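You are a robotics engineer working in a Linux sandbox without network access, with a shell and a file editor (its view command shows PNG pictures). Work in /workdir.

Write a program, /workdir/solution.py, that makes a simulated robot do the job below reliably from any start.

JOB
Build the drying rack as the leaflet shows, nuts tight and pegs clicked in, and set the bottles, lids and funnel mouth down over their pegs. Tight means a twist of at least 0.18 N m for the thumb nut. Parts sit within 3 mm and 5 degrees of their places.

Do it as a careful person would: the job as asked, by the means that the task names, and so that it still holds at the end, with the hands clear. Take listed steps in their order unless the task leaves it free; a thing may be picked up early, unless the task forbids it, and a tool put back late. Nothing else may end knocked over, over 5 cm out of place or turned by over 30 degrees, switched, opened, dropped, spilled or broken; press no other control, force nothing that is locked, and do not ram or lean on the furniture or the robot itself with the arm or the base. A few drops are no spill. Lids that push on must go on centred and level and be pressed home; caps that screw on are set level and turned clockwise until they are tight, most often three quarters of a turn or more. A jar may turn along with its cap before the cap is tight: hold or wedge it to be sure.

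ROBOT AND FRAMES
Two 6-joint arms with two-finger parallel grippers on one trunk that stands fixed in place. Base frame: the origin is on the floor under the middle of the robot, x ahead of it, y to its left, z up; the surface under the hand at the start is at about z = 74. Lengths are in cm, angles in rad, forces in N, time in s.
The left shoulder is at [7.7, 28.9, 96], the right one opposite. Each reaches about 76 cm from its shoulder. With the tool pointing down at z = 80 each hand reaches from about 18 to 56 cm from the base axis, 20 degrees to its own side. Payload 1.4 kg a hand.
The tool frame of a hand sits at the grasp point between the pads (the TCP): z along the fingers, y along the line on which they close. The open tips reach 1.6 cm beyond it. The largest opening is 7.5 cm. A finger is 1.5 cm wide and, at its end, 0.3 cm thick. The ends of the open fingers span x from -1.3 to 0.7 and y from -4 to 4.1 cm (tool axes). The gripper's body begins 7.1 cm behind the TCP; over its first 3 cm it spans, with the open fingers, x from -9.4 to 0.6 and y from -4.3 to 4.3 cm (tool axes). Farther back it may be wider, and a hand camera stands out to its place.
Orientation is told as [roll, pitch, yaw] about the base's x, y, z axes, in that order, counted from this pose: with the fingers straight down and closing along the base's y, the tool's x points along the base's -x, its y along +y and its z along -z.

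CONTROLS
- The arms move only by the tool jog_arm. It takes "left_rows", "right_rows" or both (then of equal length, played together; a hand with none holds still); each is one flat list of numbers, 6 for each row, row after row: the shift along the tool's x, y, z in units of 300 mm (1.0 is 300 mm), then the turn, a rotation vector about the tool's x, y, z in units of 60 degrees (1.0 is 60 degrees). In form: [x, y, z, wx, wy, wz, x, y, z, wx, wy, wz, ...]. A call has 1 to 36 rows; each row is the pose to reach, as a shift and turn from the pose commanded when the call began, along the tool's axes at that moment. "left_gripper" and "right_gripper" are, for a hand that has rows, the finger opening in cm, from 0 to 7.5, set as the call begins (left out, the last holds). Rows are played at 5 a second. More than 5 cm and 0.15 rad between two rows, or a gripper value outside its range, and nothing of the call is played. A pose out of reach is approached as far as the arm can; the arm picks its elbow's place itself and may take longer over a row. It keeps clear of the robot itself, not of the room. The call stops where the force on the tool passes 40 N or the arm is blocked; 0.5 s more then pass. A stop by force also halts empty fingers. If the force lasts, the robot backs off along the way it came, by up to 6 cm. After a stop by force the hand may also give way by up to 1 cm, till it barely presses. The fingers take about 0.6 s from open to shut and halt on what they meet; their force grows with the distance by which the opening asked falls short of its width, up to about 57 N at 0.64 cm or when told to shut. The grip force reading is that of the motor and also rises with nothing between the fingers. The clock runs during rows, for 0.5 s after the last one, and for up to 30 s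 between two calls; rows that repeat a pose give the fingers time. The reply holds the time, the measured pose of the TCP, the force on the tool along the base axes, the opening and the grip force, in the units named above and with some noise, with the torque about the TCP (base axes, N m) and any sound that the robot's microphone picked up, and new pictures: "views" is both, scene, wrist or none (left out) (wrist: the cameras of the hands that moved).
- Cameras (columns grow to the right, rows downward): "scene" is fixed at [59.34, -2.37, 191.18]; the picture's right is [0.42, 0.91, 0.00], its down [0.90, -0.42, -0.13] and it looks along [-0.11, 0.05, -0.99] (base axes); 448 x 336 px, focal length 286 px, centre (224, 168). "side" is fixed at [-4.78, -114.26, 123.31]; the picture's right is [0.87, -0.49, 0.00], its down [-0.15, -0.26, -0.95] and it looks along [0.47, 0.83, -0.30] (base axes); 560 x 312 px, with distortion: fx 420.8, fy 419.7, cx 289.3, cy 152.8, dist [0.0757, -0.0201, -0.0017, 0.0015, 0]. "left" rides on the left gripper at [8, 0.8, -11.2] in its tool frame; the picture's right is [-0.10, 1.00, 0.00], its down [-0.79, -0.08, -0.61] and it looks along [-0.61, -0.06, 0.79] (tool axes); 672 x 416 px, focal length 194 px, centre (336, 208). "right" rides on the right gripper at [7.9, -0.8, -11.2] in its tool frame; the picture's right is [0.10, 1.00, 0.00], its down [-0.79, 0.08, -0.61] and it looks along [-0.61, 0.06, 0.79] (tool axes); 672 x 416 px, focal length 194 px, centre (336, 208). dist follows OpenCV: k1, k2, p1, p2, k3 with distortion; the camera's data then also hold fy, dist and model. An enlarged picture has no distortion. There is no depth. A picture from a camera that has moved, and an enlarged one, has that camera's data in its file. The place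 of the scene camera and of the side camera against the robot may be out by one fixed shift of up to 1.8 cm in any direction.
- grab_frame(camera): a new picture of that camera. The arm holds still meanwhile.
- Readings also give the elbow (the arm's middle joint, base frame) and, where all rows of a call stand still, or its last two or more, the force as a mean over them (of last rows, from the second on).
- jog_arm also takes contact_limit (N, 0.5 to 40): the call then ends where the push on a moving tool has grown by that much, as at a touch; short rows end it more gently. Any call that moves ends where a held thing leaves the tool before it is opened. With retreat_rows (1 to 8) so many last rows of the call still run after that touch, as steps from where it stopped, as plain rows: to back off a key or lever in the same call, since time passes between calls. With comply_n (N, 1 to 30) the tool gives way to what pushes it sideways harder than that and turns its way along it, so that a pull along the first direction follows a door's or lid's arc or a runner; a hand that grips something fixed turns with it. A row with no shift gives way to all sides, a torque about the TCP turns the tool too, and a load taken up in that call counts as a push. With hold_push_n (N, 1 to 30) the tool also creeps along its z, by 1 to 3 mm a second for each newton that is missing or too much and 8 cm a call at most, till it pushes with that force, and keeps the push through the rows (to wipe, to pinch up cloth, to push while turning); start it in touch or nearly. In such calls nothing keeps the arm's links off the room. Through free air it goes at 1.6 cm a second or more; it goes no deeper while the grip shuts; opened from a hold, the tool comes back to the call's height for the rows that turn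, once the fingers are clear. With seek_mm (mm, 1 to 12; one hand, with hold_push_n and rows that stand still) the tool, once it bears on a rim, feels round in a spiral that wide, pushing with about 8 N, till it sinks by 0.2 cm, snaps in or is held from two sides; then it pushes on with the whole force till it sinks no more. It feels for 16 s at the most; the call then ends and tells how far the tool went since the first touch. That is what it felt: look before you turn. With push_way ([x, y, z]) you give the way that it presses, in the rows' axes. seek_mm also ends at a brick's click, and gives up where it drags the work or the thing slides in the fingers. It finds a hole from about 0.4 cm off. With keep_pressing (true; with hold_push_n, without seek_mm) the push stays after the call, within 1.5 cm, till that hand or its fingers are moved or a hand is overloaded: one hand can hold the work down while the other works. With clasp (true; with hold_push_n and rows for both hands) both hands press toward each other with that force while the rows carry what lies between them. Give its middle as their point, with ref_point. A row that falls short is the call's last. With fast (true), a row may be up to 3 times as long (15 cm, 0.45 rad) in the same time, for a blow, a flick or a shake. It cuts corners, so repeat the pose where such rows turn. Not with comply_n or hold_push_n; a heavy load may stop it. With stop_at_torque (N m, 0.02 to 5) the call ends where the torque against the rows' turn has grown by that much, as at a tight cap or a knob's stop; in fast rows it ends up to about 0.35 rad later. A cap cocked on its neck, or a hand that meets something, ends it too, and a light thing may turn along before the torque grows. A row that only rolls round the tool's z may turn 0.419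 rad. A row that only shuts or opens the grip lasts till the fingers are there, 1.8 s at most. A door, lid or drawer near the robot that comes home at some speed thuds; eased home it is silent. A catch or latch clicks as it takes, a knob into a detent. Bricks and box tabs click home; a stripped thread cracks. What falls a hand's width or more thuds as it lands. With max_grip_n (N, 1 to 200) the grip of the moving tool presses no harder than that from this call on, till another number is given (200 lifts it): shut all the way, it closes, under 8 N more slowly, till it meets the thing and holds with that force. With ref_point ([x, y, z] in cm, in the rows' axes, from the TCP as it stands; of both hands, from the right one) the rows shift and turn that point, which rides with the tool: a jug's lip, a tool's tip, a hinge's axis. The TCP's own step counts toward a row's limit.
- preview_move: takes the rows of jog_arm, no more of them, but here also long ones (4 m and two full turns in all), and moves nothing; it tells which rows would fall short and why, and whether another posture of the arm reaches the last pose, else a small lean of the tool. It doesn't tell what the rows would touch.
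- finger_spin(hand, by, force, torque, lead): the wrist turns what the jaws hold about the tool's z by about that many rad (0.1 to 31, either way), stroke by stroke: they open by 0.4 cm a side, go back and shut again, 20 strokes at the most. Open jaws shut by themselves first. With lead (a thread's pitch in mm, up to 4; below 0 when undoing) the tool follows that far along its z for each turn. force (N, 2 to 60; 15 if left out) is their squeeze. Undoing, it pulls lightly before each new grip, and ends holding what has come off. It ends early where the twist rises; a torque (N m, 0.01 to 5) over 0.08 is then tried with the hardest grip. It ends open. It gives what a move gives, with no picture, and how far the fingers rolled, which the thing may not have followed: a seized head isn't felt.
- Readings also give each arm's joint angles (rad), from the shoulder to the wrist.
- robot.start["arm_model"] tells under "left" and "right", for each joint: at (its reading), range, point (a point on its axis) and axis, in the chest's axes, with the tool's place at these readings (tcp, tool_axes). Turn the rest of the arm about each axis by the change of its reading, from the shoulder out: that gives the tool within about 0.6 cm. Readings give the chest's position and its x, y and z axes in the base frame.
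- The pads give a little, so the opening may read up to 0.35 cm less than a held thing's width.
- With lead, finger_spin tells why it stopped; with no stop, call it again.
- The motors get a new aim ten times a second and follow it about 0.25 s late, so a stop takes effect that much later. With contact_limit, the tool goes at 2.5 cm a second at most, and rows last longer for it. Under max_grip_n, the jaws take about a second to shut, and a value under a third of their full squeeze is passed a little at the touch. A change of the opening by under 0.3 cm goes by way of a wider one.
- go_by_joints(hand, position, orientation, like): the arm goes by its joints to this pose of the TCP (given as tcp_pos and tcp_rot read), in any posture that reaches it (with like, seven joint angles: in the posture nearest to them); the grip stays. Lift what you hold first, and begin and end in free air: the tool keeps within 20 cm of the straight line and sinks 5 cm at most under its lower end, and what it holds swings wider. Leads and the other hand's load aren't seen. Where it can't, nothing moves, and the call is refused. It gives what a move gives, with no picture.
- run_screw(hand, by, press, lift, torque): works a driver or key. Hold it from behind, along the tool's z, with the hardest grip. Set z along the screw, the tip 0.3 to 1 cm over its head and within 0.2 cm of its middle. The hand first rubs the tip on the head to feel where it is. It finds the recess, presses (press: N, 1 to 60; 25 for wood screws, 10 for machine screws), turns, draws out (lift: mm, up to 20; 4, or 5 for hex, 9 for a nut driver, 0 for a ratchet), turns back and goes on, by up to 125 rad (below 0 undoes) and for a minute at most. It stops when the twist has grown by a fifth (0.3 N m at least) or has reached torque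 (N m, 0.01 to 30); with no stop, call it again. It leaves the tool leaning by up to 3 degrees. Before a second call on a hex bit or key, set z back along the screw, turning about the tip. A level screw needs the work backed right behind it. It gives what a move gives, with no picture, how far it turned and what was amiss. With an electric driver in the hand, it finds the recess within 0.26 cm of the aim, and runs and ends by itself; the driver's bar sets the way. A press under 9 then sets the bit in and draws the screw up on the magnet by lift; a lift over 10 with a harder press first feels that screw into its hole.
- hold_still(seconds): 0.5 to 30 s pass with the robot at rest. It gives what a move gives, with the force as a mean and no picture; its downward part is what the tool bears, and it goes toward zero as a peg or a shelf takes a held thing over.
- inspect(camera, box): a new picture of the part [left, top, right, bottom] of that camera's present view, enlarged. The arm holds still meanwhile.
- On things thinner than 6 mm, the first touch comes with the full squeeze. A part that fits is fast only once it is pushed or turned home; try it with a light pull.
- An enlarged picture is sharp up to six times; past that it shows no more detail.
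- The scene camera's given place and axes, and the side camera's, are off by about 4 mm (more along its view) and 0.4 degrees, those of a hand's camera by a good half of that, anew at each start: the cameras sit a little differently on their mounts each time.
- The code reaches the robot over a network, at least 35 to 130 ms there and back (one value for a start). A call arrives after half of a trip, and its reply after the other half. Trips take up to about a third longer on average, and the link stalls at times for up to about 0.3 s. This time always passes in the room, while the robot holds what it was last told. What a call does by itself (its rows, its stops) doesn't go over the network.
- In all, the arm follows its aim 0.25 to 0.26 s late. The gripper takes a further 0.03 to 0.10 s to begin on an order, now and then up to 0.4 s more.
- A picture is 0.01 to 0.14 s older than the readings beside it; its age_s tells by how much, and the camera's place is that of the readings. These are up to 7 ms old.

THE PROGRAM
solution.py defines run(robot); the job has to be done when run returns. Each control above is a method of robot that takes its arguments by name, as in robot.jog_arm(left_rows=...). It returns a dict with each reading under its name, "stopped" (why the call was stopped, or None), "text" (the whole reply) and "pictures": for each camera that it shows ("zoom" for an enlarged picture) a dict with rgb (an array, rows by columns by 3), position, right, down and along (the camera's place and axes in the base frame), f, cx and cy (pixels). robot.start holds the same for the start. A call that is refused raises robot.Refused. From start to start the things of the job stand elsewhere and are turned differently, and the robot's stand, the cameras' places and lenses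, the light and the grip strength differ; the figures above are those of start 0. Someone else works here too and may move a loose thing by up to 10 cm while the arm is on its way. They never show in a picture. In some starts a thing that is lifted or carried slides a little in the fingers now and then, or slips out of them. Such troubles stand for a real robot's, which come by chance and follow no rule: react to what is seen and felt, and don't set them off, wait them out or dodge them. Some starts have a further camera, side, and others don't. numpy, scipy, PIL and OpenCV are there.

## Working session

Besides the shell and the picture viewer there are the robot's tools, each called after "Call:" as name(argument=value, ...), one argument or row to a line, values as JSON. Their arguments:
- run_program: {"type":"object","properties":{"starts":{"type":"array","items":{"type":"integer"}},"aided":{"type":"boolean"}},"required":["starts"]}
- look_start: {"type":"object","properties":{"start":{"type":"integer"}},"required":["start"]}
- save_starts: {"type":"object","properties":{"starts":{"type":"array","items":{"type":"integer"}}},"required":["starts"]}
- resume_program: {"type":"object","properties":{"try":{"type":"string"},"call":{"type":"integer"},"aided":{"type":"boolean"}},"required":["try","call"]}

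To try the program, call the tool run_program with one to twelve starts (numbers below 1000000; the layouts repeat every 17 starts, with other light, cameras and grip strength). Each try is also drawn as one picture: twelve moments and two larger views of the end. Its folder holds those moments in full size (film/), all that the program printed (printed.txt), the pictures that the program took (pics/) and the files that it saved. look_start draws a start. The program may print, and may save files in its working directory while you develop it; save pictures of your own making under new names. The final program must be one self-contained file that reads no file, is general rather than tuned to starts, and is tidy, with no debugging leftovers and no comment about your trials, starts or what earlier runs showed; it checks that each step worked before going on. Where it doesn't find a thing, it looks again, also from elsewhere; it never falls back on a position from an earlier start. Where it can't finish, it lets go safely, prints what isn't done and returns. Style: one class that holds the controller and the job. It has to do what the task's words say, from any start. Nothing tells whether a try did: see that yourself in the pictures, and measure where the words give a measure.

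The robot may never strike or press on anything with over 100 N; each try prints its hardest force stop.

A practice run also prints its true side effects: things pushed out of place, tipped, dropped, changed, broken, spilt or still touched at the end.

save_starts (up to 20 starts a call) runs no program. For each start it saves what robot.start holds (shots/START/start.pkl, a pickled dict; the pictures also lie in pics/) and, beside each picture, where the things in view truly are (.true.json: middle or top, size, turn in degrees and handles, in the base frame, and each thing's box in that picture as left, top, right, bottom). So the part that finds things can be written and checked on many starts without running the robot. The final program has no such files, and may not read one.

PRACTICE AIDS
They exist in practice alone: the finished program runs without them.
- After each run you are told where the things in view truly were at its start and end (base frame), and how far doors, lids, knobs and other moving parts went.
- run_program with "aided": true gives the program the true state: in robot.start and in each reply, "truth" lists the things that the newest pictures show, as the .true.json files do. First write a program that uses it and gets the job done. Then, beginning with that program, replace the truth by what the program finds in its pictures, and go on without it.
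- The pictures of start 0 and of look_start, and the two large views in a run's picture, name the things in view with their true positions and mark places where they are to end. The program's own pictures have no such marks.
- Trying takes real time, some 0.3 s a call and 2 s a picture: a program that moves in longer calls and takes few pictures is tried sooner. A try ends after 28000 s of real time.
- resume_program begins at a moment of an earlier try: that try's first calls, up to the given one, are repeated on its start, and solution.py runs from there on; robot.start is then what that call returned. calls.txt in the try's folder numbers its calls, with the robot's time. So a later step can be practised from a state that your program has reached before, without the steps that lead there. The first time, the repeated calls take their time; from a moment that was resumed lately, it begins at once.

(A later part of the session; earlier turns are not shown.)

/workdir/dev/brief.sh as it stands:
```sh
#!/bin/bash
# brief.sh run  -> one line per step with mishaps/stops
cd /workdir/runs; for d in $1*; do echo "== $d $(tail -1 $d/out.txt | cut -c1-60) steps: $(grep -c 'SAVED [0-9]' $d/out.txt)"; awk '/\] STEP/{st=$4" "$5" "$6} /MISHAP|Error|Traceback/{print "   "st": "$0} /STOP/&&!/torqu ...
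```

Call:
run_program(
  starts=[46,48,49,50,51,52,53,56,57,58,59,60],
)

```text
start 46: the program ran to its end; ended at 1618 s after 960 calls; force stops 0; side effects: none; picture: runs/048_start46/film.png
truly, at the start (base frame, cm): drip pan middle [43.6, 2.0, 76.0], turned -90.0 degrees; peg deck middle [41.1, 30.2, 76.2], turned 0.0 degrees; wide-mouth bottle middle [30.3, -23.1, 76.7], turned 90.0 degrees; deep lid middle [39.5, 52.8, 75.3], turned -106.0 degrees; wide-mouth bottle middle [30.3, -30.7, 76.7], turned 90.0 degrees; deep lid middle [23.0, 7.5, 75.3], turned 132.0 degrees; wide-mouth bottle middle [30.3, -38.3, 76.7], turned 90.0 degrees; deep lid middle [27.8, 52.3, 75.3], turned 141.0 degrees; small funnel middle [49.6, 52.1, 77.3], turned -15.0 degrees; thumb nut middle [29.7, -45.6, 74.8], turned -50.0 degrees; thumb nut middle [56.6, -47.5, 74.8], turned -117.0 degrees; long peg middle [60.0, -25.2, 77.4], turned 129.0 degrees; long peg middle [64.5, -40.6, 77.4], turned 156.0 degrees; long peg middle [43.1, -40.2, 76.4], turned 16.0 degrees; long peg middle [58.5, -32.8, 78.3], turned 99.0 degrees; short peg middle [57.0, -17.0, 75.6], turned -9.0 degrees
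truly, at the end (base frame, cm): drip pan middle [43.4, 1.9, 76.0], turned -90.0 degrees; peg deck middle [43.4, 2.0, 77.2], turned -90.0 degrees; wide-mouth bottle middle [46.4, 11.4, 81.2], turned -132.0 degrees; deep lid middle [39.6, 9.0, 78.1], turned -147.0 degrees; wide-mouth bottle middle [46.2, 5.2, 81.2], turned -105.0 degrees; deep lid middle [39.6, -5.0, 78.1], turned 48.0 degrees; wide-mouth bottle middle [46.4, -1.1, 81.2], turned -62.0 degrees; deep lid middle [39.7, 2.0, 78.1], turned 70.0 degrees; small funnel middle [46.6, -7.2, 80.1], turned -84.0 degrees; thumb nut middle [43.6, -12.3, 77.6], turned 44.0 degrees; thumb nut middle [43.3, 16.1, 77.6], turned -73.0 degrees; long peg middle [46.4, 5.1, 79.2], turned 165.0 degrees; long peg middle [46.5, -1.1, 79.1], turned -156.0 degrees; long peg middle [46.5, -7.2, 79.1], turned -22.0 degrees; long peg middle [46.4, 11.3, 79.1], turned 153.0 degrees; short peg middle [39.5, 9.0, 77.3], turned 23.0 degrees

start 48: the program ran to its end; ended at 1925 s after 1154 calls; force stops 0; side effects: none; picture: runs/048_start48/film.png
truly, at the start (base frame, cm): drip pan middle [43.6, -3.0, 76.0], turned -90.0 degrees; peg deck middle [41.1, 25.2, 76.2], turned 0.0 degrees; wide-mouth bottle middle [30.3, -28.1, 76.7], turned 90.0 degrees; deep lid middle [41.0, 44.9, 75.3], turned -144.0 degrees; wide-mouth bottle middle [30.3, -35.7, 76.7], turned 90.0 degrees; deep lid middle [30.7, 47.3, 75.3], turned 39.0 degrees; wide-mouth bottle middle [30.3, -43.3, 76.7], turned 90.0 degrees; deep lid middle [27.7, 38.3, 75.9], turned 9.0 degrees; small funnel middle [69.6, 24.0, 77.3], turned -79.0 degrees; thumb nut middle [60.6, -44.9, 74.8], turned -41.0 degrees; thumb nut middle [37.9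, -56.0, 74.8], turned 160.0 degrees; long peg middle [24.7, -1.7, 77.4], turned 177.0 degrees; long peg middle [57.4, -10.9, 77.4], turned -166.0 degrees; long peg middle [42.4, -48.9, 77.4], turned -177.0 degrees; long peg middle [61.8, -36.2, 77.4], turned 36.0 degrees; short peg middle [26.1, -22.1, 75.6], turned 155.0 degrees
truly, at the end (base frame, cm): drip pan middle [43.3, -3.2, 76.0], turned -90.0 degrees; peg deck middle [43.2, -3.2, 77.2], turned -90.0 degrees; wide-mouth bottle middle [46.2, 6.3, 81.2], turned -150.0 degrees; deep lid middle [39.4, -10.2, 78.1], turned 96.0 degrees; wide-mouth bottle middle [46.1, -0.2, 81.2], turned -75.0 degrees; deep lid middle [39.4, 3.8, 78.1], turned -50.0 degrees; wide-mouth bottle middle [46.3, -6.4, 81.2], turned -71.0 degrees; deep lid middle [39.4, -3.2, 78.1], turned -57.0 degrees; small funnel middle [46.3, -12.5, 80.1], turned -118.0 degrees; thumb nut middle [43.3, 11.0, 77.6], turned -4.0 degrees; thumb nut middle [43.2, -17.4, 77.6], turned -151.0 degrees; long peg middle [46.4, 6.1, 79.1], turned -153.0 degrees; long peg middle [46.3, -0.1, 79.1], turned -148.0 degrees; long peg middle [46.3, -12.5, 79.2], turned -124.0 degrees; long peg middle [46.3, -6.3, 79.1], turned 70.0 degrees; short peg middle [39.4, -3.2, 77.4], turned 173.0 degrees

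start 49: the program ran to its end; ended at 1905 s after 1079 calls; force stops 0; side effects: none; picture: runs/048_start49/film.png
truly, at the start (base frame, cm): drip pan middle [43.6, 7.0, 76.0], turned -90.0 degrees; peg deck middle [41.1, 35.2, 76.2], turned 0.0 degrees; wide-mouth bottle middle [30.3, -18.1, 76.7], turned 90.0 degrees; deep lid middle [63.1, 36.0, 75.3], turned -7.0 degrees; wide-mouth bottle middle [30.3, -25.7, 76.7], turned 90.0 degrees; deep lid middle [23.3, 20.0, 75.3], turned -132.0 degrees; wide-mouth bottle middle [30.3, -33.3, 76.7], turned 90.0 degrees; deep lid middle [36.5, 57.9, 75.3], turned -44.0 degrees; small funnel middle [72.3, 38.9, 77.3], turned 99.0 degrees; thumb nut middle [30.9, 4.5, 74.8], turned 106.0 degrees; thumb nut middle [72.4, -23.6, 74.8], turned 157.0 degrees; long peg middle [21.4, -34.0, 77.4], turned 176.0 degrees; long peg middle [49.8, -24.2, 78.0], turned -45.0 degrees; long peg middle [23.1, -10.9, 77.4], turned 97.0 degrees; long peg middle [20.3, -20.0, 77.4], turned -47.0 degrees; short peg middle [21.3, -25.9, 75.6], turned 91.0 degrees
truly, at the end (base frame, cm): drip pan middle [43.4, 6.7, 76.0], turned -90.0 degrees; peg deck middle [43.3, 6.8, 77.2], turned -90.0 degrees; wide-mouth bottle middle [46.4, 16.0, 81.2], turned -119.0 degrees; deep lid middle [39.6, 13.8, 78.1], turned -23.0 degrees; wide-mouth bottle middle [46.2, 9.9, 81.2], turned -106.0 degrees; deep lid middle [39.6, 6.7, 78.1], turned -179.0 degrees; wide-mouth bottle middle [46.3, 3.5, 81.2], turned -90.0 degrees; deep lid middle [39.5, -0.2, 78.1], turned -131.0 degrees; small funnel middle [46.4, -2.5, 80.1], turned 52.0 degrees; thumb nut middle [43.4, -7.5, 77.6], turned 119.0 degrees; thumb nut middle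 [43.4, 20.9, 77.6], turned -177.0 degrees; long peg middle [46.4, 3.7, 79.2], turned 2.0 degrees; long peg middle [46.4, 9.9, 79.1], turned -7.0 degrees; long peg middle [46.4, 16.1, 79.1], turned 130.0 degrees; short peg middle [39.5, 6.8, 77.3], turned 11.0 degrees; short peg middle [39.5, 13.8, 77.3], turned -106.0 degrees

start 50: the program ran to its end; ended at 1955 s after 1140 calls; force stops 0; side effects: none; picture: runs/048_start50/film.png
truly, at the start (base frame, cm): drip pan middle [43.6, 7.0, 76.0], turned -90.0 degrees; peg deck middle [41.1, 35.2, 76.2], turned 0.0 degrees; wide-mouth bottle middle [30.3, -18.1, 76.7], turned 90.0 degrees; deep lid middle [43.9, 57.9, 75.3], turned -67.0 degrees; wide-mouth bottle middle [30.3, -25.7, 76.7], turned 90.0 degrees; deep lid middle [20.5, 40.5, 75.3], turned -134.0 degrees; wide-mouth bottle middle [30.3, -33.3, 76.7], turned 90.0 degrees; deep lid middle [30.7, 45.9, 75.9], turned 178.0 degrees; small funnel middle [63.6, 53.3, 77.3], turned 155.0 degrees; thumb nut middle [59.5, -31.3, 75.0], turned -159.0 degrees; thumb nut middle [54.5, -43.0, 74.8], turned -137.0 degrees; long peg middle [23.6, 3.6, 77.4], turned 170.0 degrees; long peg middle [59.0, 14.0, 77.4], turned 179.0 degrees; long peg middle [55.6, -8.9, 77.4], turned -46.0 degrees; long peg middle [44.7, -42.4, 77.4], turned -173.0 degrees; short peg middle [33.8, -41.8, 75.6], turned 111.0 degrees
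truly, at the end (base frame, cm): drip pan middle [43.3, 6.8, 76.0], turned -90.0 degrees; peg deck middle [43.2, 6.9, 77.2], turned -90.0 degrees; wide-mouth bottle middle [46.1, 16.2, 81.2], turned -108.0 degrees; deep lid middle [39.3, 13.9, 78.1], turned -100.0 degrees; wide-mouth bottle middle [46.3, 10.0, 81.2], turned -103.0 degrees; deep lid middle [39.2, -0.1, 78.1], turned 133.0 degrees; wide-mouth bottle middle [46.2, 3.8, 81.2], turned -106.0 degrees; deep lid middle [39.5, 6.8, 78.1], turned 125.0 degrees; small funnel middle [46.5, -2.5, 80.1], turned 93.0 degrees; thumb nut middle [43.2, 21.0, 77.6], turned -146.0 degrees; thumb nut middle [43.4, -7.4, 77.6], turned -22.0 degrees; long peg middle [46.3, 16.2, 79.1], turned -155.0 degrees; long peg middle [46.4, -2.4, 79.1], turned 174.0 degrees; long peg middle [46.3, 3.8, 79.2], turned -29.0 degrees; long peg middle [46.3, 10.0, 79.1], turned -108.0 degrees; short peg middle [39.4, 6.8, 77.3], turned -136.0 degrees

start 51: the program ran to its end; ended at 2000 s after 1148 calls; force stops 0; side effects: none; picture: runs/048_start51/film.png
truly, at the start (base frame, cm): drip pan middle [53.6, 7.0, 76.0], turned -90.0 degrees; peg deck middle [51.1, 35.2, 76.2], turned 0.0 degrees; wide-mouth bottle middle [40.3, -18.1, 76.7], turned 90.0 degrees; deep lid middle [41.7, 45.6, 75.9], turned -12.0 degrees; wide-mouth bottle middle [40.3, -25.7, 76.7], turned 90.0 degrees; deep lid middle [47.2, 56.4, 75.3], turned 109.0 degrees; wide-mouth bottle middle [40.3, -33.3, 76.7], turned 90.0 degrees; deep lid middle [63.2, 45.0, 75.9], turned 2.0 degrees; small funnel middle [64.9, 57.2, 77.3], turned 70.0 degrees; thumb nut middle [65.9, 13.3, 74.8], turned -26.0 degrees; thumb nut middle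 [70.0, -29.5, 74.8], turned -70.0 degrees; long peg middle [74.1, -37.1, 77.4], turned 161.0 degrees; long peg middle [49.2, -42.4, 77.4], turned 78.0 degrees; long peg middle [35.2, -12.8, 77.4], turned 12.0 degrees; long peg middle [64.1, -41.5, 77.4], turned -141.0 degrees; short peg middle [34.5, 6.1, 75.6], turned 90.0 degrees
truly, at the end (base frame, cm): drip pan middle [53.0, 7.0, 76.0], turned -90.0 degrees; peg deck middle [53.0, 7.0, 77.2], turned -90.0 degrees; wide-mouth bottle middle [56.0, 16.3, 81.2], turned 174.0 degrees; deep lid middle [49.1, 14.1, 78.1], turned -40.0 degrees; wide-mouth bottle middle [56.0, 10.1, 81.2], turned -105.0 degrees; deep lid middle [49.0, -0.1, 78.1], turned 28.0 degrees; wide-mouth bottle middle [55.9, 3.9, 81.2], turned -3.0 degrees; deep lid middle [49.1, 7.1, 78.1], turned -25.0 degrees; small funnel middle [56.1, -2.3, 80.1], turned 12.0 degrees; thumb nut middle [53.1, 21.2, 77.6], turned -120.0 degrees; thumb nut middle [52.9, -7.2, 77.6], turned -21.0 degrees; long peg middle [56.0, -2.2, 79.1], turned -164.0 degrees; long peg middle [56.1, 10.1, 79.2], turned 134.0 degrees; long peg middle [56.1, 16.3, 79.1], turned 52.0 degrees; long peg middle [56.0, 3.9, 79.1], turned -107.0 degrees; short peg middle [49.2, 14.1, 77.3], turned 109.0 degrees

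start 52: the program ran to its end; ended at 1777 s after 1078 calls; force stops 0; side effects: none; picture: runs/048_start52/film.png
truly, at the start (base frame, cm): drip pan middle [48.6, -3.0, 76.0], turned -90.0 degrees; peg deck middle [46.4, 23.6, 76.2], turned 0.0 degrees; wide-mouth bottle middle [35.3, -28.1, 76.7], turned 90.0 degrees; deep lid middle [26.0, 40.3, 75.3], turned 65.0 degrees; wide-mouth bottle middle [35.3, -35.7, 76.7], turned 90.0 degrees; deep lid middle [52.8, 47.3, 75.3], turned 161.0 degrees; wide-mouth bottle middle [35.3, -43.3, 76.7], turned 90.0 degrees; deep lid middle [33.3, 46.3, 75.3], turned -154.0 degrees; small funnel middle [60.2, 46.5, 77.3], turned 169.0 degrees; thumb nut middle [27.6, -39.8, 75.0], turned -176.0 degrees; thumb nut middle [73.8, -45.6, 74.8], turned 146.0 degrees; long peg middle [59.5, -53.0, 77.4], turned -17.0 degrees; long peg middle [48.1, -50.3, 74.9], turned -10.0 degrees; long peg middle [64.8, -34.3, 77.4], turned -117.0 degrees; long peg middle [52.8, -52.8, 77.4], turned 126.0 degrees; short peg middle [71.8, -37.8, 75.6], turned 32.0 degrees
truly, at the end (base frame, cm): drip pan middle [48.4, -3.0, 76.0], turned -90.0 degrees; peg deck middle [48.3, -2.9, 77.2], turned -90.0 degrees; wide-mouth bottle middle [51.3, 6.3, 81.2], turned -122.0 degrees; deep lid middle [44.5, -10.0, 78.1], turned 64.0 degrees; wide-mouth bottle middle [51.3, -6.0, 81.2], turned 6.0 degrees; deep lid middle [44.6, -3.0, 78.1], turned 130.0 degrees; wide-mouth bottle middle [51.3, 0.0, 81.2], turned 6.0 degrees; deep lid middle [44.5, 4.0, 78.1], turned 171.0 degrees; small funnel middle [51.5, -12.3, 80.1], turned 115.0 degrees; thumb nut middle [48.3, 11.2, 77.6], turned -61.0 degrees; thumb nut middle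 [48.4, -17.2, 77.6], turned 106.0 degrees; long peg middle [51.4, -6.0, 79.1], turned 29.0 degrees; long peg middle [51.4, -12.2, 79.2], turned -160.0 degrees; long peg middle [51.4, 0.2, 79.2], turned -78.0 degrees; long peg middle [51.3, 6.4, 79.1], turned -170.0 degrees; short peg middle [44.5, -10.0, 77.3], turned 67.0 degrees

start 53: the program ran to its end; ended at 2074 s after 1302 calls; force stops 0; side effects: none; picture: runs/048_start53/film.png
truly, at the start (base frame, cm): drip pan middle [48.6, 7.0, 76.0], turned -90.0 degrees; peg deck middle [46.1, 35.2, 76.2], turned 0.0 degrees; wide-mouth bottle middle [35.3, -18.1, 76.7], turned 90.0 degrees; deep lid middle [58.3, 57.7, 75.3], turned -88.0 degrees; wide-mouth bottle middle [35.3, -25.7, 76.7], turned 90.0 degrees; deep lid middle [59.5, 48.5, 75.9], turned 57.0 degrees; wide-mouth bottle middle [35.3, -33.3, 76.7], turned 90.0 degrees; deep lid middle [39.6, 55.8, 75.3], turned 13.0 degrees; small funnel middle [51.6, 48.6, 77.9], turned -35.0 degrees; thumb nut middle [56.0, -31.8, 75.4], turned -6.0 degrees; thumb nut middle [48.0, -42.7, 74.8], turned 56.0 degrees; long peg middle [27.4, -0.9, 77.4], turned 0.0 degrees; long peg middle [33.8, -1.4, 77.4], turned 90.0 degrees; long peg middle [42.0, -42.6, 77.4], turned -65.0 degrees; long peg middle [40.5, -29.2, 75.4], turned -120.0 degrees; short peg middle [25.3, -23.3, 75.6], turned -51.0 degrees
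truly, at the end (base frame, cm): drip pan middle [48.9, 6.7, 76.0], turned -92.0 degrees; peg deck middle [48.9, 6.8, 77.2], turned -92.0 degrees; wide-mouth bottle middle [52.4, 16.1, 81.2], turned 172.0 degrees; deep lid middle [45.1, 7.0, 78.1], turned -131.0 degrees; wide-mouth bottle middle [52.1, 9.8, 81.2], turned -78.0 degrees; deep lid middle [45.3, 13.9, 78.1], turned 31.0 degrees; wide-mouth bottle middle [51.7, 3.5, 81.2], turned -1.0 degrees; deep lid middle [44.8, 0.0, 78.1], turned -77.0 degrees; small funnel middle [51.7, -2.7, 80.1], turned -94.0 degrees; thumb nut middle [49.4, 20.9, 77.6], turned -62.0 degrees; thumb nut middle [48.4, -7.5, 77.6], turned -171.0 degrees; long peg middle [52.3, 16.0, 79.2], turned 38.0 degrees; long peg middle [52.1, 9.8, 79.1], turned 115.0 degrees; long peg middle [51.9, 3.6, 79.1], turned -8.0 degrees; long peg middle [51.6, -2.6, 79.1], turned 138.0 degrees; short peg middle [45.3, 13.9, 77.4], turned 11.0 degrees

start 56: the program ran to its end; ended at 2042 s after 1144 calls; force stops 0; side effects: none; picture: runs/048_start56/film.png
truly, at the start (base frame, cm): drip pan middle [38.6, 2.0, 76.0], turned -90.0 degrees; peg deck middle [36.1, 30.2, 76.2], turned 0.0 degrees; wide-mouth bottle middle [25.3, -23.1, 76.7], turned 90.0 degrees; deep lid middle [20.9, 43.0, 75.9], turned 48.0 degrees; wide-mouth bottle middle [25.3, -30.7, 76.7], turned 90.0 degrees; deep lid middle [57.3, 28.6, 75.3], turned 11.0 degrees; wide-mouth bottle middle [25.3, -38.3, 76.7], turned 90.0 degrees; deep lid middle [40.0, 41.1, 75.9], turned -54.0 degrees; small funnel middle [52.8, 51.5, 77.3], turned -166.0 degrees; thumb nut middle [34.2, -47.1, 74.8], turned -4.0 degrees; thumb nut middle [51.7, -21.4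, 75.4], turned -140.0 degrees; long peg middle [41.7, -48.2, 77.4], turned 9.0 degrees; long peg middle [46.5, -33.4, 78.0], turned -41.0 degrees; long peg middle [19.7, -47.5, 77.4], turned -19.0 degrees; long peg middle [48.6, -26.0, 78.0], turned 133.0 degrees; short peg middle [33.2, -36.7, 76.2], turned 76.0 degrees
truly, at the end (base frame, cm): drip pan middle [38.2, 2.0, 76.0], turned -90.0 degrees; peg deck middle [38.1, 2.0, 77.2], turned -90.0 degrees; wide-mouth bottle middle [41.4, 11.5, 81.2], turned 137.0 degrees; deep lid middle [34.2, -5.0, 78.1], turned -92.0 degrees; wide-mouth bottle middle [41.2, -1.2, 81.2], turned -161.0 degrees; deep lid middle [34.4, 2.1, 78.1], turned -4.0 degrees; wide-mouth bottle middle [41.2, 5.1, 81.2], turned -75.0 degrees; deep lid middle [34.3, 9.1, 78.1], turned -125.0 degrees; small funnel middle [41.2, -7.2, 80.1], turned 121.0 degrees; thumb nut middle [38.1, -12.2, 77.6], turned 139.0 degrees; thumb nut middle [38.3, 16.2, 77.6], turned -121.0 degrees; long peg middle [41.2, -1.1, 79.1], turned 76.0 degrees; long peg middle [41.3, 11.3, 79.1], turned 14.0 degrees; long peg middle [41.1, -7.2, 79.2], turned 104.0 degrees; long peg middle [41.3, 5.1, 79.1], turned 173.0 degrees; short peg middle [34.4, 9.1, 77.3], turned 161.0 degrees

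start 57: the program ran to its end; ended at 1962 s after 1154 calls; force stops 1, the hardest at 40 N; side effects: none; picture: runs/048_start57/film.png
truly, at the start (base frame, cm): drip pan middle [53.6, 7.0, 76.0], turned -90.0 degrees; peg deck middle [51.1, 35.2, 76.2], turned 0.0 degrees; wide-mouth bottle middle [40.3, -18.1, 76.7], turned 90.0 degrees; deep lid middle [30.5, 42.4, 75.3], turned -171.0 degrees; wide-mouth bottle middle [40.3, -25.7, 76.7], turned 90.0 degrees; deep lid middle [50.3, 48.0, 75.9], turned 124.0 degrees; wide-mouth bottle middle [40.3, -33.3, 76.7], turned 90.0 degrees; deep lid middle [40.0, 16.6, 75.3], turned -110.0 degrees; small funnel middle [75.5, 36.3, 77.3], turned -9.0 degrees; thumb nut middle [69.5, -20.1, 75.0], turned -156.0 degrees; thumb nut middle [74.2, -36.9, 74.8], turned -92.0 degrees; long peg middle [37.3, 3.2, 77.4], turned -12.0 degrees; long peg middle [49.1, -40.8, 77.4], turned -72.0 degrees; long peg middle [62.7, -34.8, 78.0], turned 121.0 degrees; long peg middle [32.5, -36.4, 77.4], turned 83.0 degrees; short peg middle [35.2, 22.1, 75.6], turned 42.0 degrees
truly, at the end (base frame, cm): drip pan middle [53.5, 7.0, 76.0], turned -94.0 degrees; peg deck middle [53.4, 7.1, 77.2], turned -94.0 degrees; wide-mouth bottle middle [57.1, 16.3, 81.2], turned 174.0 degrees; deep lid middle [49.2, 0.3, 78.1], turned 173.0 degrees; wide-mouth bottle middle [56.6, 10.0, 81.2], turned -114.0 degrees; deep lid middle [49.7, 7.4, 78.1], turned 90.0 degrees; wide-mouth bottle middle [56.2, 3.7, 81.2], turned -16.0 degrees; deep lid middle [50.0, 14.4, 78.1], turned -93.0 degrees; small funnel middle [55.8, -2.3, 80.1], turned -49.0 degrees; thumb nut middle [52.6, -7.2, 77.6], turned 177.0 degrees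; thumb nut middle [54.3, 21.2, 77.6], turned -153.0 degrees; long peg middle [57.1, 16.2, 79.1], turned 15.0 degrees; long peg middle [56.2, 3.8, 79.2], turned -38.0 degrees; long peg middle [56.7, 10.0, 79.1], turned 167.0 degrees; long peg middle [55.9, -2.4, 79.2], turned 154.0 degrees; short peg middle [50.0, 14.3, 77.3], turned 37.0 degrees

start 58: the program ran to its end; ended at 1826 s after 1102 calls; force stops 0; side effects: none; picture: runs/048_start58/film.png
truly, at the start (base frame, cm): drip pan middle [43.6, 2.0, 76.0], turned -90.0 degrees; peg deck middle [38.4, 29.0, 76.2], turned 0.0 degrees; wide-mouth bottle middle [30.3, -23.1, 76.7], turned 90.0 degrees; deep lid middle [48.6, 40.0, 75.9], turned -97.0 degrees; wide-mouth bottle middle [30.3, -30.7, 76.7], turned 90.0 degrees; deep lid middle [32.9, 50.5, 75.3], turned -177.0 degrees; wide-mouth bottle middle [30.3, -38.3, 76.7], turned 90.0 degrees; deep lid middle [36.1, 44.2, 75.9], turned -179.0 degrees; small funnel middle [42.2, 52.3, 77.3], turned 98.0 degrees; thumb nut middle [52.2, -31.3, 75.4], turned 92.0 degrees; thumb nut middle [36.3, -47.9, 74.8], turned -149.0 degrees; long peg middle [37.7, -25.9, 78.0], turned 22.0 degrees; long peg middle [28.2, -48.4, 77.4], turned 13.0 degrees; long peg middle [45.3, -47.0, 77.4], turned 127.0 degrees; long peg middle [43.3, -41.5, 78.0], turned 38.0 degrees; short peg middle [59.5, -42.3, 75.6], turned -124.0 degrees
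truly, at the end (base frame, cm): drip pan middle [43.4, 2.0, 76.0], turned -90.0 degrees; peg deck middle [43.4, 2.0, 77.2], turned -90.0 degrees; wide-mouth bottle middle [46.2, 11.4, 81.2], turned -134.0 degrees; deep lid middle [39.6, 2.0, 78.1], turned -120.0 degrees; wide-mouth bottle middle [46.5, 5.1, 81.2], turned -106.0 degrees; deep lid middle [39.6, 9.0, 78.1], turned 144.0 degrees; wide-mouth bottle middle [46.2, -1.0, 81.2], turned -142.0 degrees; deep lid middle [39.5, -4.9, 78.1], turned 62.0 degrees; small funnel middle [46.6, -7.2, 80.1], turned 23.0 degrees; thumb nut middle [43.5, -12.2, 77.6], turned 111.0 degrees; thumb nut middle [43.4, 16.2, 77.6], turned -95.0 degrees; long peg middle [46.4, 5.1, 79.2], turned 53.0 degrees; long peg middle [46.5, -7.3, 79.2], turned 81.0 degrees; long peg middle [46.5, -1.1, 79.1], turned -175.0 degrees; long peg middle [46.4, 11.3, 79.1], turned 101.0 degrees; short peg middle [39.6, 2.0, 77.4], turned -53.0 degrees

start 59: the program ran to its end; ended at 2085 s after 1207 calls; force stops 0; side effects: none; picture: runs/048_start59/film.png
truly, at the start (base frame, cm): drip pan middle [53.6, 2.0, 76.0], turned -90.0 degrees; peg deck middle [51.1, 30.2, 76.2], turned 0.0 degrees; wide-mouth bottle middle [40.3, -23.1, 76.7], turned 90.0 degrees; deep lid middle [32.3, 18.4, 75.3], turned 129.0 degrees; wide-mouth bottle middle [40.3, -30.7, 76.7], turned 90.0 degrees; deep lid middle [30.9, 34.2, 75.3], turned 110.0 degrees; wide-mouth bottle middle [40.3, -38.3, 76.7], turned 90.0 degrees; deep lid middle [45.3, 53.2, 75.3], turned -26.0 degrees; small funnel middle [62.1, 42.0, 77.9], turned -90.0 degrees; thumb nut middle [56.6, -46.9, 74.8], turned -60.0 degrees; thumb nut middle [67.3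, -11.8, 74.8], turned -14.0 degrees; long peg middle [35.2, -6.3, 77.4], turned 82.0 degrees; long peg middle [67.5, -35.8, 78.0], turned -153.0 degrees; long peg middle [31.3, -27.5, 77.4], turned 82.0 degrees; long peg middle [40.2, -44.7, 77.4], turned -90.0 degrees; short peg middle [29.5, -31.6, 74.9], turned -88.0 degrees
truly, at the end (base frame, cm): drip pan middle [53.2, 1.9, 76.0], turned -90.0 degrees; peg deck middle [53.1, 2.0, 77.2], turned -90.0 degrees; wide-mouth bottle middle [56.0, 11.4, 81.2], turned 171.0 degrees; deep lid middle [49.4, 1.9, 78.1], turned 150.0 degrees; wide-mouth bottle middle [56.1, 5.1, 81.2], turned 178.0 degrees; deep lid middle [49.2, -5.2, 78.1], turned 107.0 degrees; wide-mouth bottle middle [56.1, -1.1, 81.2], turned -24.0 degrees; deep lid middle [49.3, 8.9, 78.1], turned -52.0 degrees; small funnel middle [56.4, -7.3, 80.1], turned -140.0 degrees; thumb nut middle [53.2, -12.3, 77.6], turned -5.0 degrees; thumb nut middle [53.1, 16.1, 77.6], turned -26.0 degrees; long peg middle [56.2, 11.3, 79.1], turned 114.0 degrees; long peg middle [56.2, -1.1, 79.1], turned -115.0 degrees; long peg middle [56.2, -7.3, 79.1], turned 70.0 degrees; long peg middle [56.2, 5.1, 79.2], turned -32.0 degrees; short peg middle [49.3, -5.0, 77.3], turned 51.0 degrees

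start 60: the program ran to its end; ended at 1826 s after 1084 calls; force stops 0; side effects: none; picture: runs/048_start60/film.png
truly, at the start (base frame, cm): drip pan middle [53.6, 7.0, 76.0], turned -90.0 degrees; peg deck middle [51.1, 35.2, 76.2], turned 0.0 degrees; wide-mouth bottle middle [40.3, -18.1, 76.7], turned 90.0 degrees; deep lid middle [30.8, 38.0, 75.3], turned -175.0 degrees; wide-mouth bottle middle [40.3, -25.7, 76.7], turned 90.0 degrees; deep lid middle [35.8, 45.8, 75.9], turned 53.0 degrees; wide-mouth bottle middle [40.3, -33.3, 76.7], turned 90.0 degrees; deep lid middle [52.7, 50.0, 75.9], turned 40.0 degrees; small funnel middle [65.3, 47.8, 77.9], turned -105.0 degrees; thumb nut middle [33.2, -6.5, 74.8], turned 116.0 degrees; thumb nut middle [41.0, -41.8, 74.8], turned -74.0 degrees; long peg middle [66.1, 5.6, 77.4], turned -29.0 degrees; long peg middle [30.4, -25.9, 77.4], turned -131.0 degrees; long peg middle [64.9, -19.5, 78.0], turned 107.0 degrees; long peg middle [30.2, -33.1, 77.4], turned -120.0 degrees; short peg middle [49.2, -42.9, 75.6], turned 33.0 degrees
truly, at the end (base frame, cm): drip pan middle [53.1, 6.8, 76.0], turned -90.0 degrees; peg deck middle [53.0, 6.9, 77.2], turned -90.0 degrees; wide-mouth bottle middle [56.0, 16.3, 81.2], turned 172.0 degrees; deep lid middle [49.0, -0.2, 78.1], turned 115.0 degrees; wide-mouth bottle middle [55.9, 10.0, 81.2], turned -116.0 degrees; deep lid middle [49.2, 13.9, 78.1], turned 79.0 degrees; wide-mouth bottle middle [56.0, 3.8, 81.2], turned -1.0 degrees; deep lid middle [49.1, 6.9, 78.1], turned 18.0 degrees; small funnel middle [56.1, -2.4, 80.1], turned -155.0 degrees; thumb nut middle [53.1, -7.4, 77.6], turned 30.0 degrees; thumb nut middle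 [53.1, 21.0, 77.6], turned -34.0 degrees; long peg middle [56.1, 10.0, 79.1], turned -27.0 degrees; long peg middle [56.1, 16.2, 79.1], turned -81.0 degrees; long peg middle [56.1, 3.8, 79.1], turned 134.0 degrees; long peg middle [56.1, -2.4, 79.1], turned -83.0 degrees; short peg middle [49.2, -0.1, 77.3], turned 85.0 degrees
```

```bash
cd /workdir; dev/brief.sh 048 150 8; ls runs/048_start46 | head -30
```

```text
== 048_start46 [1618s #960] END steps: 17
== 048_start48 [1925s #1154] END steps: 17
   6 long peg: [971s #531] MISHAP no long peg is within reach
   6 long peg: [1038s #601] MISHAP no long peg is within reach
== 048_start49 [1905s #1079] END steps: 17
   14 lid : [1605s #855] MISHAP the lid is not where it was
== 048_start50 [1955s #1140] END steps: 17
   2 nut : [512s #280] MISHAP the nut is not where it was
== 048_start51 [2000s #1148] END steps: 17
   5 long peg: [1114s #582] STOP stopped in row 3 (right hand): the arm was blocked; the commanded pose is now the measured one | ['stops so far: 1', 
   5 long peg: [1116s #583] STOP stopped in row 5 (right hand): the arm was blocked; the commanded pose is now the measured one | ['stops so far: 2', 
   5 long peg: [1119s #584] STOP stopped in row 5 (right hand): the arm was blocked; the commanded pose is now the measured one | ['stops so far: 3', 
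   5 long peg: [1121s #585] STOP stopped in row 6 (right hand): the arm was blocked; the commanded pose is now the measured one | ['stops so far: 4', 
   5 long peg: [1123s #586] STOP stopped in row 6 (right hand): the arm was blocked; the commanded pose is now the measured one | ['stops so far: 5', 
   9 short peg: [1440s #768] STOP stopped in row 3 (right hand): the arm was blocked; the commanded pose is now the measured one | ['stops so far: 6',
   9 short peg: [1442s #769] STOP stopped in row 5 (right hand): the arm was blocked; the commanded pose is now the measured one | ['stops so far: 7',
== 048_start52 [1777s #1078] END steps: 17
   11 bottle : [1295s #709] MISHAP the bottle is not where it was
== 048_start53 [2074s #1302] END steps: 17
   1 nut : [198s #130] MISHAP the rack is not where it was
   1 nut : [353s #236] MISHAP the rack is not where it was
   1 nut : [528s #344] MISHAP the rack is not where it was
   6 long peg: [1350s #815] STOP stopped in row 3 (right hand): the arm was blocked; the commanded pose is now the measured one | ['stops so far: 1', 
   6 long peg: [1352s #816] STOP stopped in row 5 (right hand): the arm was blocked; the commanded pose is now the measured one | ['stops so far: 2', 
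   6 long peg: [1354s #817] STOP stopped in row 5 (right hand): the arm was blocked; the commanded pose is now the measured one | ['stops so far: 3', 
   6 long peg: [1358s #819] STOP stopped in row 3 (right hand): the arm was blocked; the commanded pose is now the measured one | ['stops so far: 4', 
   7 short peg: [1378s #827] MISHAP the short peg is not where it was
== 048_start56 [2042s #1144] END steps: 17
== 048_start57 [1962s #1154] END steps: 17
   2 nut : [935s #496] STOP stopped in row 4 (left hand): the force on the tool passed its limit at 40 N (the readings are from after the stop); the c
   2 nut : [935s #496] MISHAP stopped in row 4 (left hand): the force on the tool passed its limit at 40 N (the readings are from after the stop); the
   4 long peg: [1160s #640] STOP stopped in row 3 (right hand): the arm was blocked; the commanded pose is now the measured one | ['stops so far: 2, t
   4 long peg: [1163s #641] STOP stopped in row 5 (right hand): the arm was blocked; the commanded pose is now the measured one | ['stops so far: 3, t
   4 long peg: [1165s #642] STOP stopped in row 5 (right hand): the arm was blocked; the commanded pose is now the measured one | ['stops so far: 4, t
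   5 long peg: [1218s #673] STOP stopped in row 3 (right hand): the arm was blocked; the commanded pose is now the measured one | ['stops so far: 5, t
== 048_start58 [1826s #1102] END steps: 17
== 048_start59 [2085s #1207] END steps: 17
   8 short peg: [1156s #632] MISHAP the hand is kept off the short peg
   8 short peg: [1275s #726] STOP stopped in row 3 (right hand): the arm was blocked (hand on something outside); the commanded pose is now the measur
   9 short peg: [1546s #845] STOP stopped in row 3 (left hand): the arm was blocked; the commanded pose is now the measured one | ['stops so far: 2', 
   9 short peg: [1548s #846] STOP stopped in row 5 (left hand): the arm was blocked; the commanded pose is now the measured one | ['stops so far: 3', 
== 048_start60 [1826s #1084] END steps: 17
   1 nut : [182s #111] MISHAP the nut is not where it was
calls.txt
dbg
film
film.png
out.txt
pics
printed.txt
solution.py
state_0.pkl
state_1.pkl
state_10.pkl
state_11.pkl
state_12.pkl
state_13.pkl
state_14.pkl
state_15.pkl
state_16.pkl
state_2.pkl
state_3.pkl
state_4.pkl
state_5.pkl
state_6.pkl
state_7.pkl
state_8.pkl
state_9.pkl
state_stock2.pkl
state_survey.pkl
stock2.pkl
survey.pkl
```

```bash
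cd /workdir; for d in runs/048_*; do echo -n "${d#runs/048_} "; awk '/\] STEP/{st=$4} /\] middle/{m[st]=$0; n[st]++} END{for(s=10;s<=16;s++){x=m[s]; sub(/.*\] \[/,"[",x); gsub(/ +/," ",x); printf "%d:%s%s ", s, x, (n[s]>1?"x" n[s]:"")}; print ""}' $d/out.txt; done; grep -A14 "STEP 13" runs/048_start58/out.txt | grep -v travel | cut -c1-170;  grep -A40 "STEP 13" runs/048_start58/out.txt | grep -v travel | sed -n 14,30p | cut -c1-170
```

```text
start46 10:[0.05 0.05] 11:[0.07 0.13] 12:[-0.07 0.04] 13:[0.01 0.12] 14:[0.07 0.06] 15:[0.08 0.09] 16:[ 0.08 -0. ] 
start48 10:[0.05 0.01] 11:[-0.01 0.1 ] 12:[-0.1 -0. ] 13:[0.03 0.04] 14:[-0.06 0.01] 15:[-0.06 -0.04]x2 16:[0. 0.11] 
start49 10:[ 0.08 -0.06] 11:[ 0.02 -0.09] 12:[-0.09 -0.07] 13:[ 0.01 -0.01] 14:[0.01 0.03] 15:[ 0.06 -0.07] 16:[-0.01 0. ] 
start50 10:[ 0.09 -0. ] 11:[-0.06 -0. ] 12:[0.11 0.03]x2 13:[-0.04 0.07] 14:[-0.1 0.05]x2 15:[ 0.04 -0.09] 16:[-0.17 -0. ]x3 
start51 10:[ 0.1 -0.04] 11:[ 0.05 -0.14]x3 12:[-0. -0.05] 13:[-0.09 -0.01] 14:[-0.1 -0. ] 15:[-0.06 0.14] 16:[-0.09 -0.01]x2 
start52 10:[ 0.05 -0.06] 11:[ 0.03 -0.11] 12:[-0.02 -0. ]x2 13:[-0.02 0.01] 14:[ 0. -0.03] 15:[ 0.06 -0.06] 16:[0.02 0.06]x2 
start53 10:[ 0.02 -0.03] 11:[0.06 0.07] 12:[ 0.06 -0.11]x2 13:[-0.11 -0.11] 14:[ 0. -0.04] 15:[-0.02 0.07] 16:[-0.02 -0. ] 
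start56 10:[0.04 0.07] 11:[0.07 0.14] 12:[ 0.02 -0.06]x2 13:[ 0.01 -0.04] 14:[-0.07 0.03]x2 15:[0.02 0.03] 16:[0.02 0.08]x3 
start57 10:[-0.07 0.06] 11:[-0.01 0.08] 12:[0.02 0.02] 13:[-0. 0.06]x2 14:[-0.1 0.08] 15:[0.08 0.05] 16:[0.02 0.06]x3 
start58 10:[0.1 0.04]x2 11:[-0.11 0.09]x2 12:[ 0.06 -0.08]x2 13:[-0.07 -0.02] 14:[0.06 0.02] 15:[-0.02 -0.02] 16:[-0.04 -0. ] 
start59 10:[ 0.13 -0.04] 11:[-0.11 0.08] 12:[ 0.07 -0.11] 13:[0.08 0.1 ]x2 14:[ 0.01 -0.01] 15:[ 0.05 -0.06] 16:[-0.04 -0.04]x2 
start60 10:[-0. 0.06] 11:[-0.04 0.08] 12:[-0.08 -0.01] 13:[-0.02 0. ] 14:[ 0.05 -0. ] 15:[-0.1 0.01] 16:[-0.07 -0.08]x2 
[1532s #887] STEP 13 bottle
[1532s #887] move bottle right 4.6 [[-0. -1. 0. ] [24.75 6.65 76.11]] [ 35.12 -38.3 76.62] [[-1. 0. -0. ] [ 0.7 0. 4.97]]
[1546s #888] ~ left 20.0 4 [ 0.1 0.1 -0.4 -0.01 0.25 -0.08 96.15 -57.89 45.61 13.38 6.75 -17.8 0. 0. -0. 0. 0. -0. 0.02 0.1 -0.05 0.06 0.07 -0.04 65.96 -14.33 20.05 71.59
[1550s #889] ~ right 20.0 4 [ 0.03 -0.31 -0.16 0.85 -0.14 -0.14 49.73 29.87 16.15 -35.14 -1.96 -15.48 0. 0. 0. 0. -0. -0. 0.02 0.07 0.24 0.19 -0.03 -0.2 -16.39 15.39 36.5
[1550s #890] unsteady [ 0.13 0.13 -0.07]
[1552s #892] (155) examine bottle score 0.59 83 moved [ 0.08 0.02 0.06 -0.99 -0.12 0.13]
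[1555s #894] ~ right 6.0 2 [ -0.11 -0.1 0.07 0.05 0.09 0.04 -0.67 4.91 2.45 -7.59 0.16 -0.35 0. 0. 0. 0. -0. -0. 0.03 0.04 0.23 0.14 -0.02 -0.19 -16.52 21.61 39.49 27.78 
[1555s #895] (156) examine bottle score 0.45 84 moved [ 0.03 -0.02 0.03 -0.12 -0.24 -0.13]
[1556s #896] ~ right 6.0 1 [ -0.06 -0.23 0.21 -0.31 0.19 -0.01 -0.17 0.8 0.57 -1.59 0.16 0.1 0. 0. 0. 0. -0. -0. 0.04 0.03 0.23 0.13 -0.02 -0.19 -16.58 22.51 40. 26.15 -1
[1556s #896] trim [0.07 0.01 0.01]
[1556s #896] at grasp [0.07 0.01 0.02]
[1558s #897] shut 4.16 4.24
[1560s #898] shut 4.07 4.24
[1562s #899] ~ right 6.0 2 [ 0.15 0.04 0.18 -0.12 -0.02 -0.08 0.03 -5.89 -2.41 8.31 0.01 0.03 0. 0. 0. 0. -0. -0. 0.04 0.01 0.25 0.16 -0.02 -0.19 -16.61 16.88 37.93 33.94
[1562s #900] held [0.38 0.38 0.27 0.38 0.16 0.15]
[1562s #900] (157) gauge bottle score 0.52 68 moved [ 0.08 -0.03 0.16 -0.06 0.49 0.04]
[1562s #900] move bottle right 4.3 [[-0. -1. 0. ] [24.75 6.65 76.11]] [ 35.29 -38.38 80.28] [[-1. -0. -0. ] [ 0.48 0.02 5.13]]
[1575s #901] ~ right 20.0 4 [ -0.1 0.26 -0.71 0.18 -0.11 -0.15 80.48 21.06 -31.66 10.19 0.98 -9.69 0. 0. 0. 0. -0. -0. 0.04 0.01 0.23 0.15 -0.02 -0.19 63.72 37.9 6.09 44.
[1575s #902] held [0.4 0.4 0.36 0.39 0.2 0.12]
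[1575s #902] (158) gauge bottle score 0.54 72 moved [ 0.01 0. 0. 0.26 -0.18 -0.07]
[1577s #903] ~ right 6.0 1 [ 0.13 -0.28 -0.32 0.03 0.22 0.13 0.19 3.44 0.45 -3.91 -0.23 -0.1 0. 0. 0. 0. -0. -0. 0.03 0.03 0.18 0.14 -0.03 -0.2 64.01 41.08 7.25 40.16 -0.
[1578s #904] set down [-0. -0.21 -0.14 -0.62 0.13 -0.01]
[1584s #908] ~ right 6.0 2 [ 0.2 -0.17 0.17 -0.09 0.05 0.21 -0.3 -5.47 -2.98 8.46 0. -0.12 0. 0. 0. 0. -0. -0. 0.03 0.01 0.18 0.13 -0.03 -0.2 63.52 36.41 4.3 48.31 -0.86 
[1584s #908] move bottle left 1.2 final [24.75 6.65 76.11] [[ 0.97 0. -0.26] [-0.7 0. 4.95]]
[1592s #910] ~ right 20.0 4 [ -0.81 0.18 -0.57 0.38 -0.01 -0.44 -129.05 -50.91 15.93 23.25 0.91 25.89 0. 0. 0. 0. -0. -0. 0.03 0.02 0.16 0.13 -0.03 -0.2 -65.73 -14.33 20.
[1599s #912] ~ left 20.0 4 [ -0.43 0.16 -0.63 0.75 -0.34 -0.18 -127.58 59.59 -25.88 -5.46 4.78 29.59 0. 0. -0. 0. 0. -0. 0.03 0.09 -0.08 0.06 0.09 -0.03 -61.51 45.01 -5.1
[1599s #913] (159) examine bottle score 0.59 84 moved [ 0.26 -0.46 0.06 0.3 5.33 0.41]
[1602s #915] ~ left 6.0 2 [ -0.04 -0.05 -0.13 0.12 -0.06 -0.03 -0.2 3.54 1.61 -5.18 0.07 -0.31 0. 0. -0. 0. 0. -0. 0.07 0.1 -0.03 0. 0.06 -0.05 -61.64 50.78 -5.59 61.2 4.
[1602s #916] (160) examine bottle score 0.51 87 moved [ 0.03 0.01 -0.12 -1.62 2.38 0.21]
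[1603s #917] ~ left 6.0 1 [ 0.2 -0.23 0.37 -0.35 -0.19 -0.05 0.66 -0.73 2.03 -2.82 -0.76 0.26 0. 0. -0. -0. 0. -0. 0.07 0.1 -0.04 -0.01 0.06 -0.05 -60.95 50.1 -3.43 58.26
```

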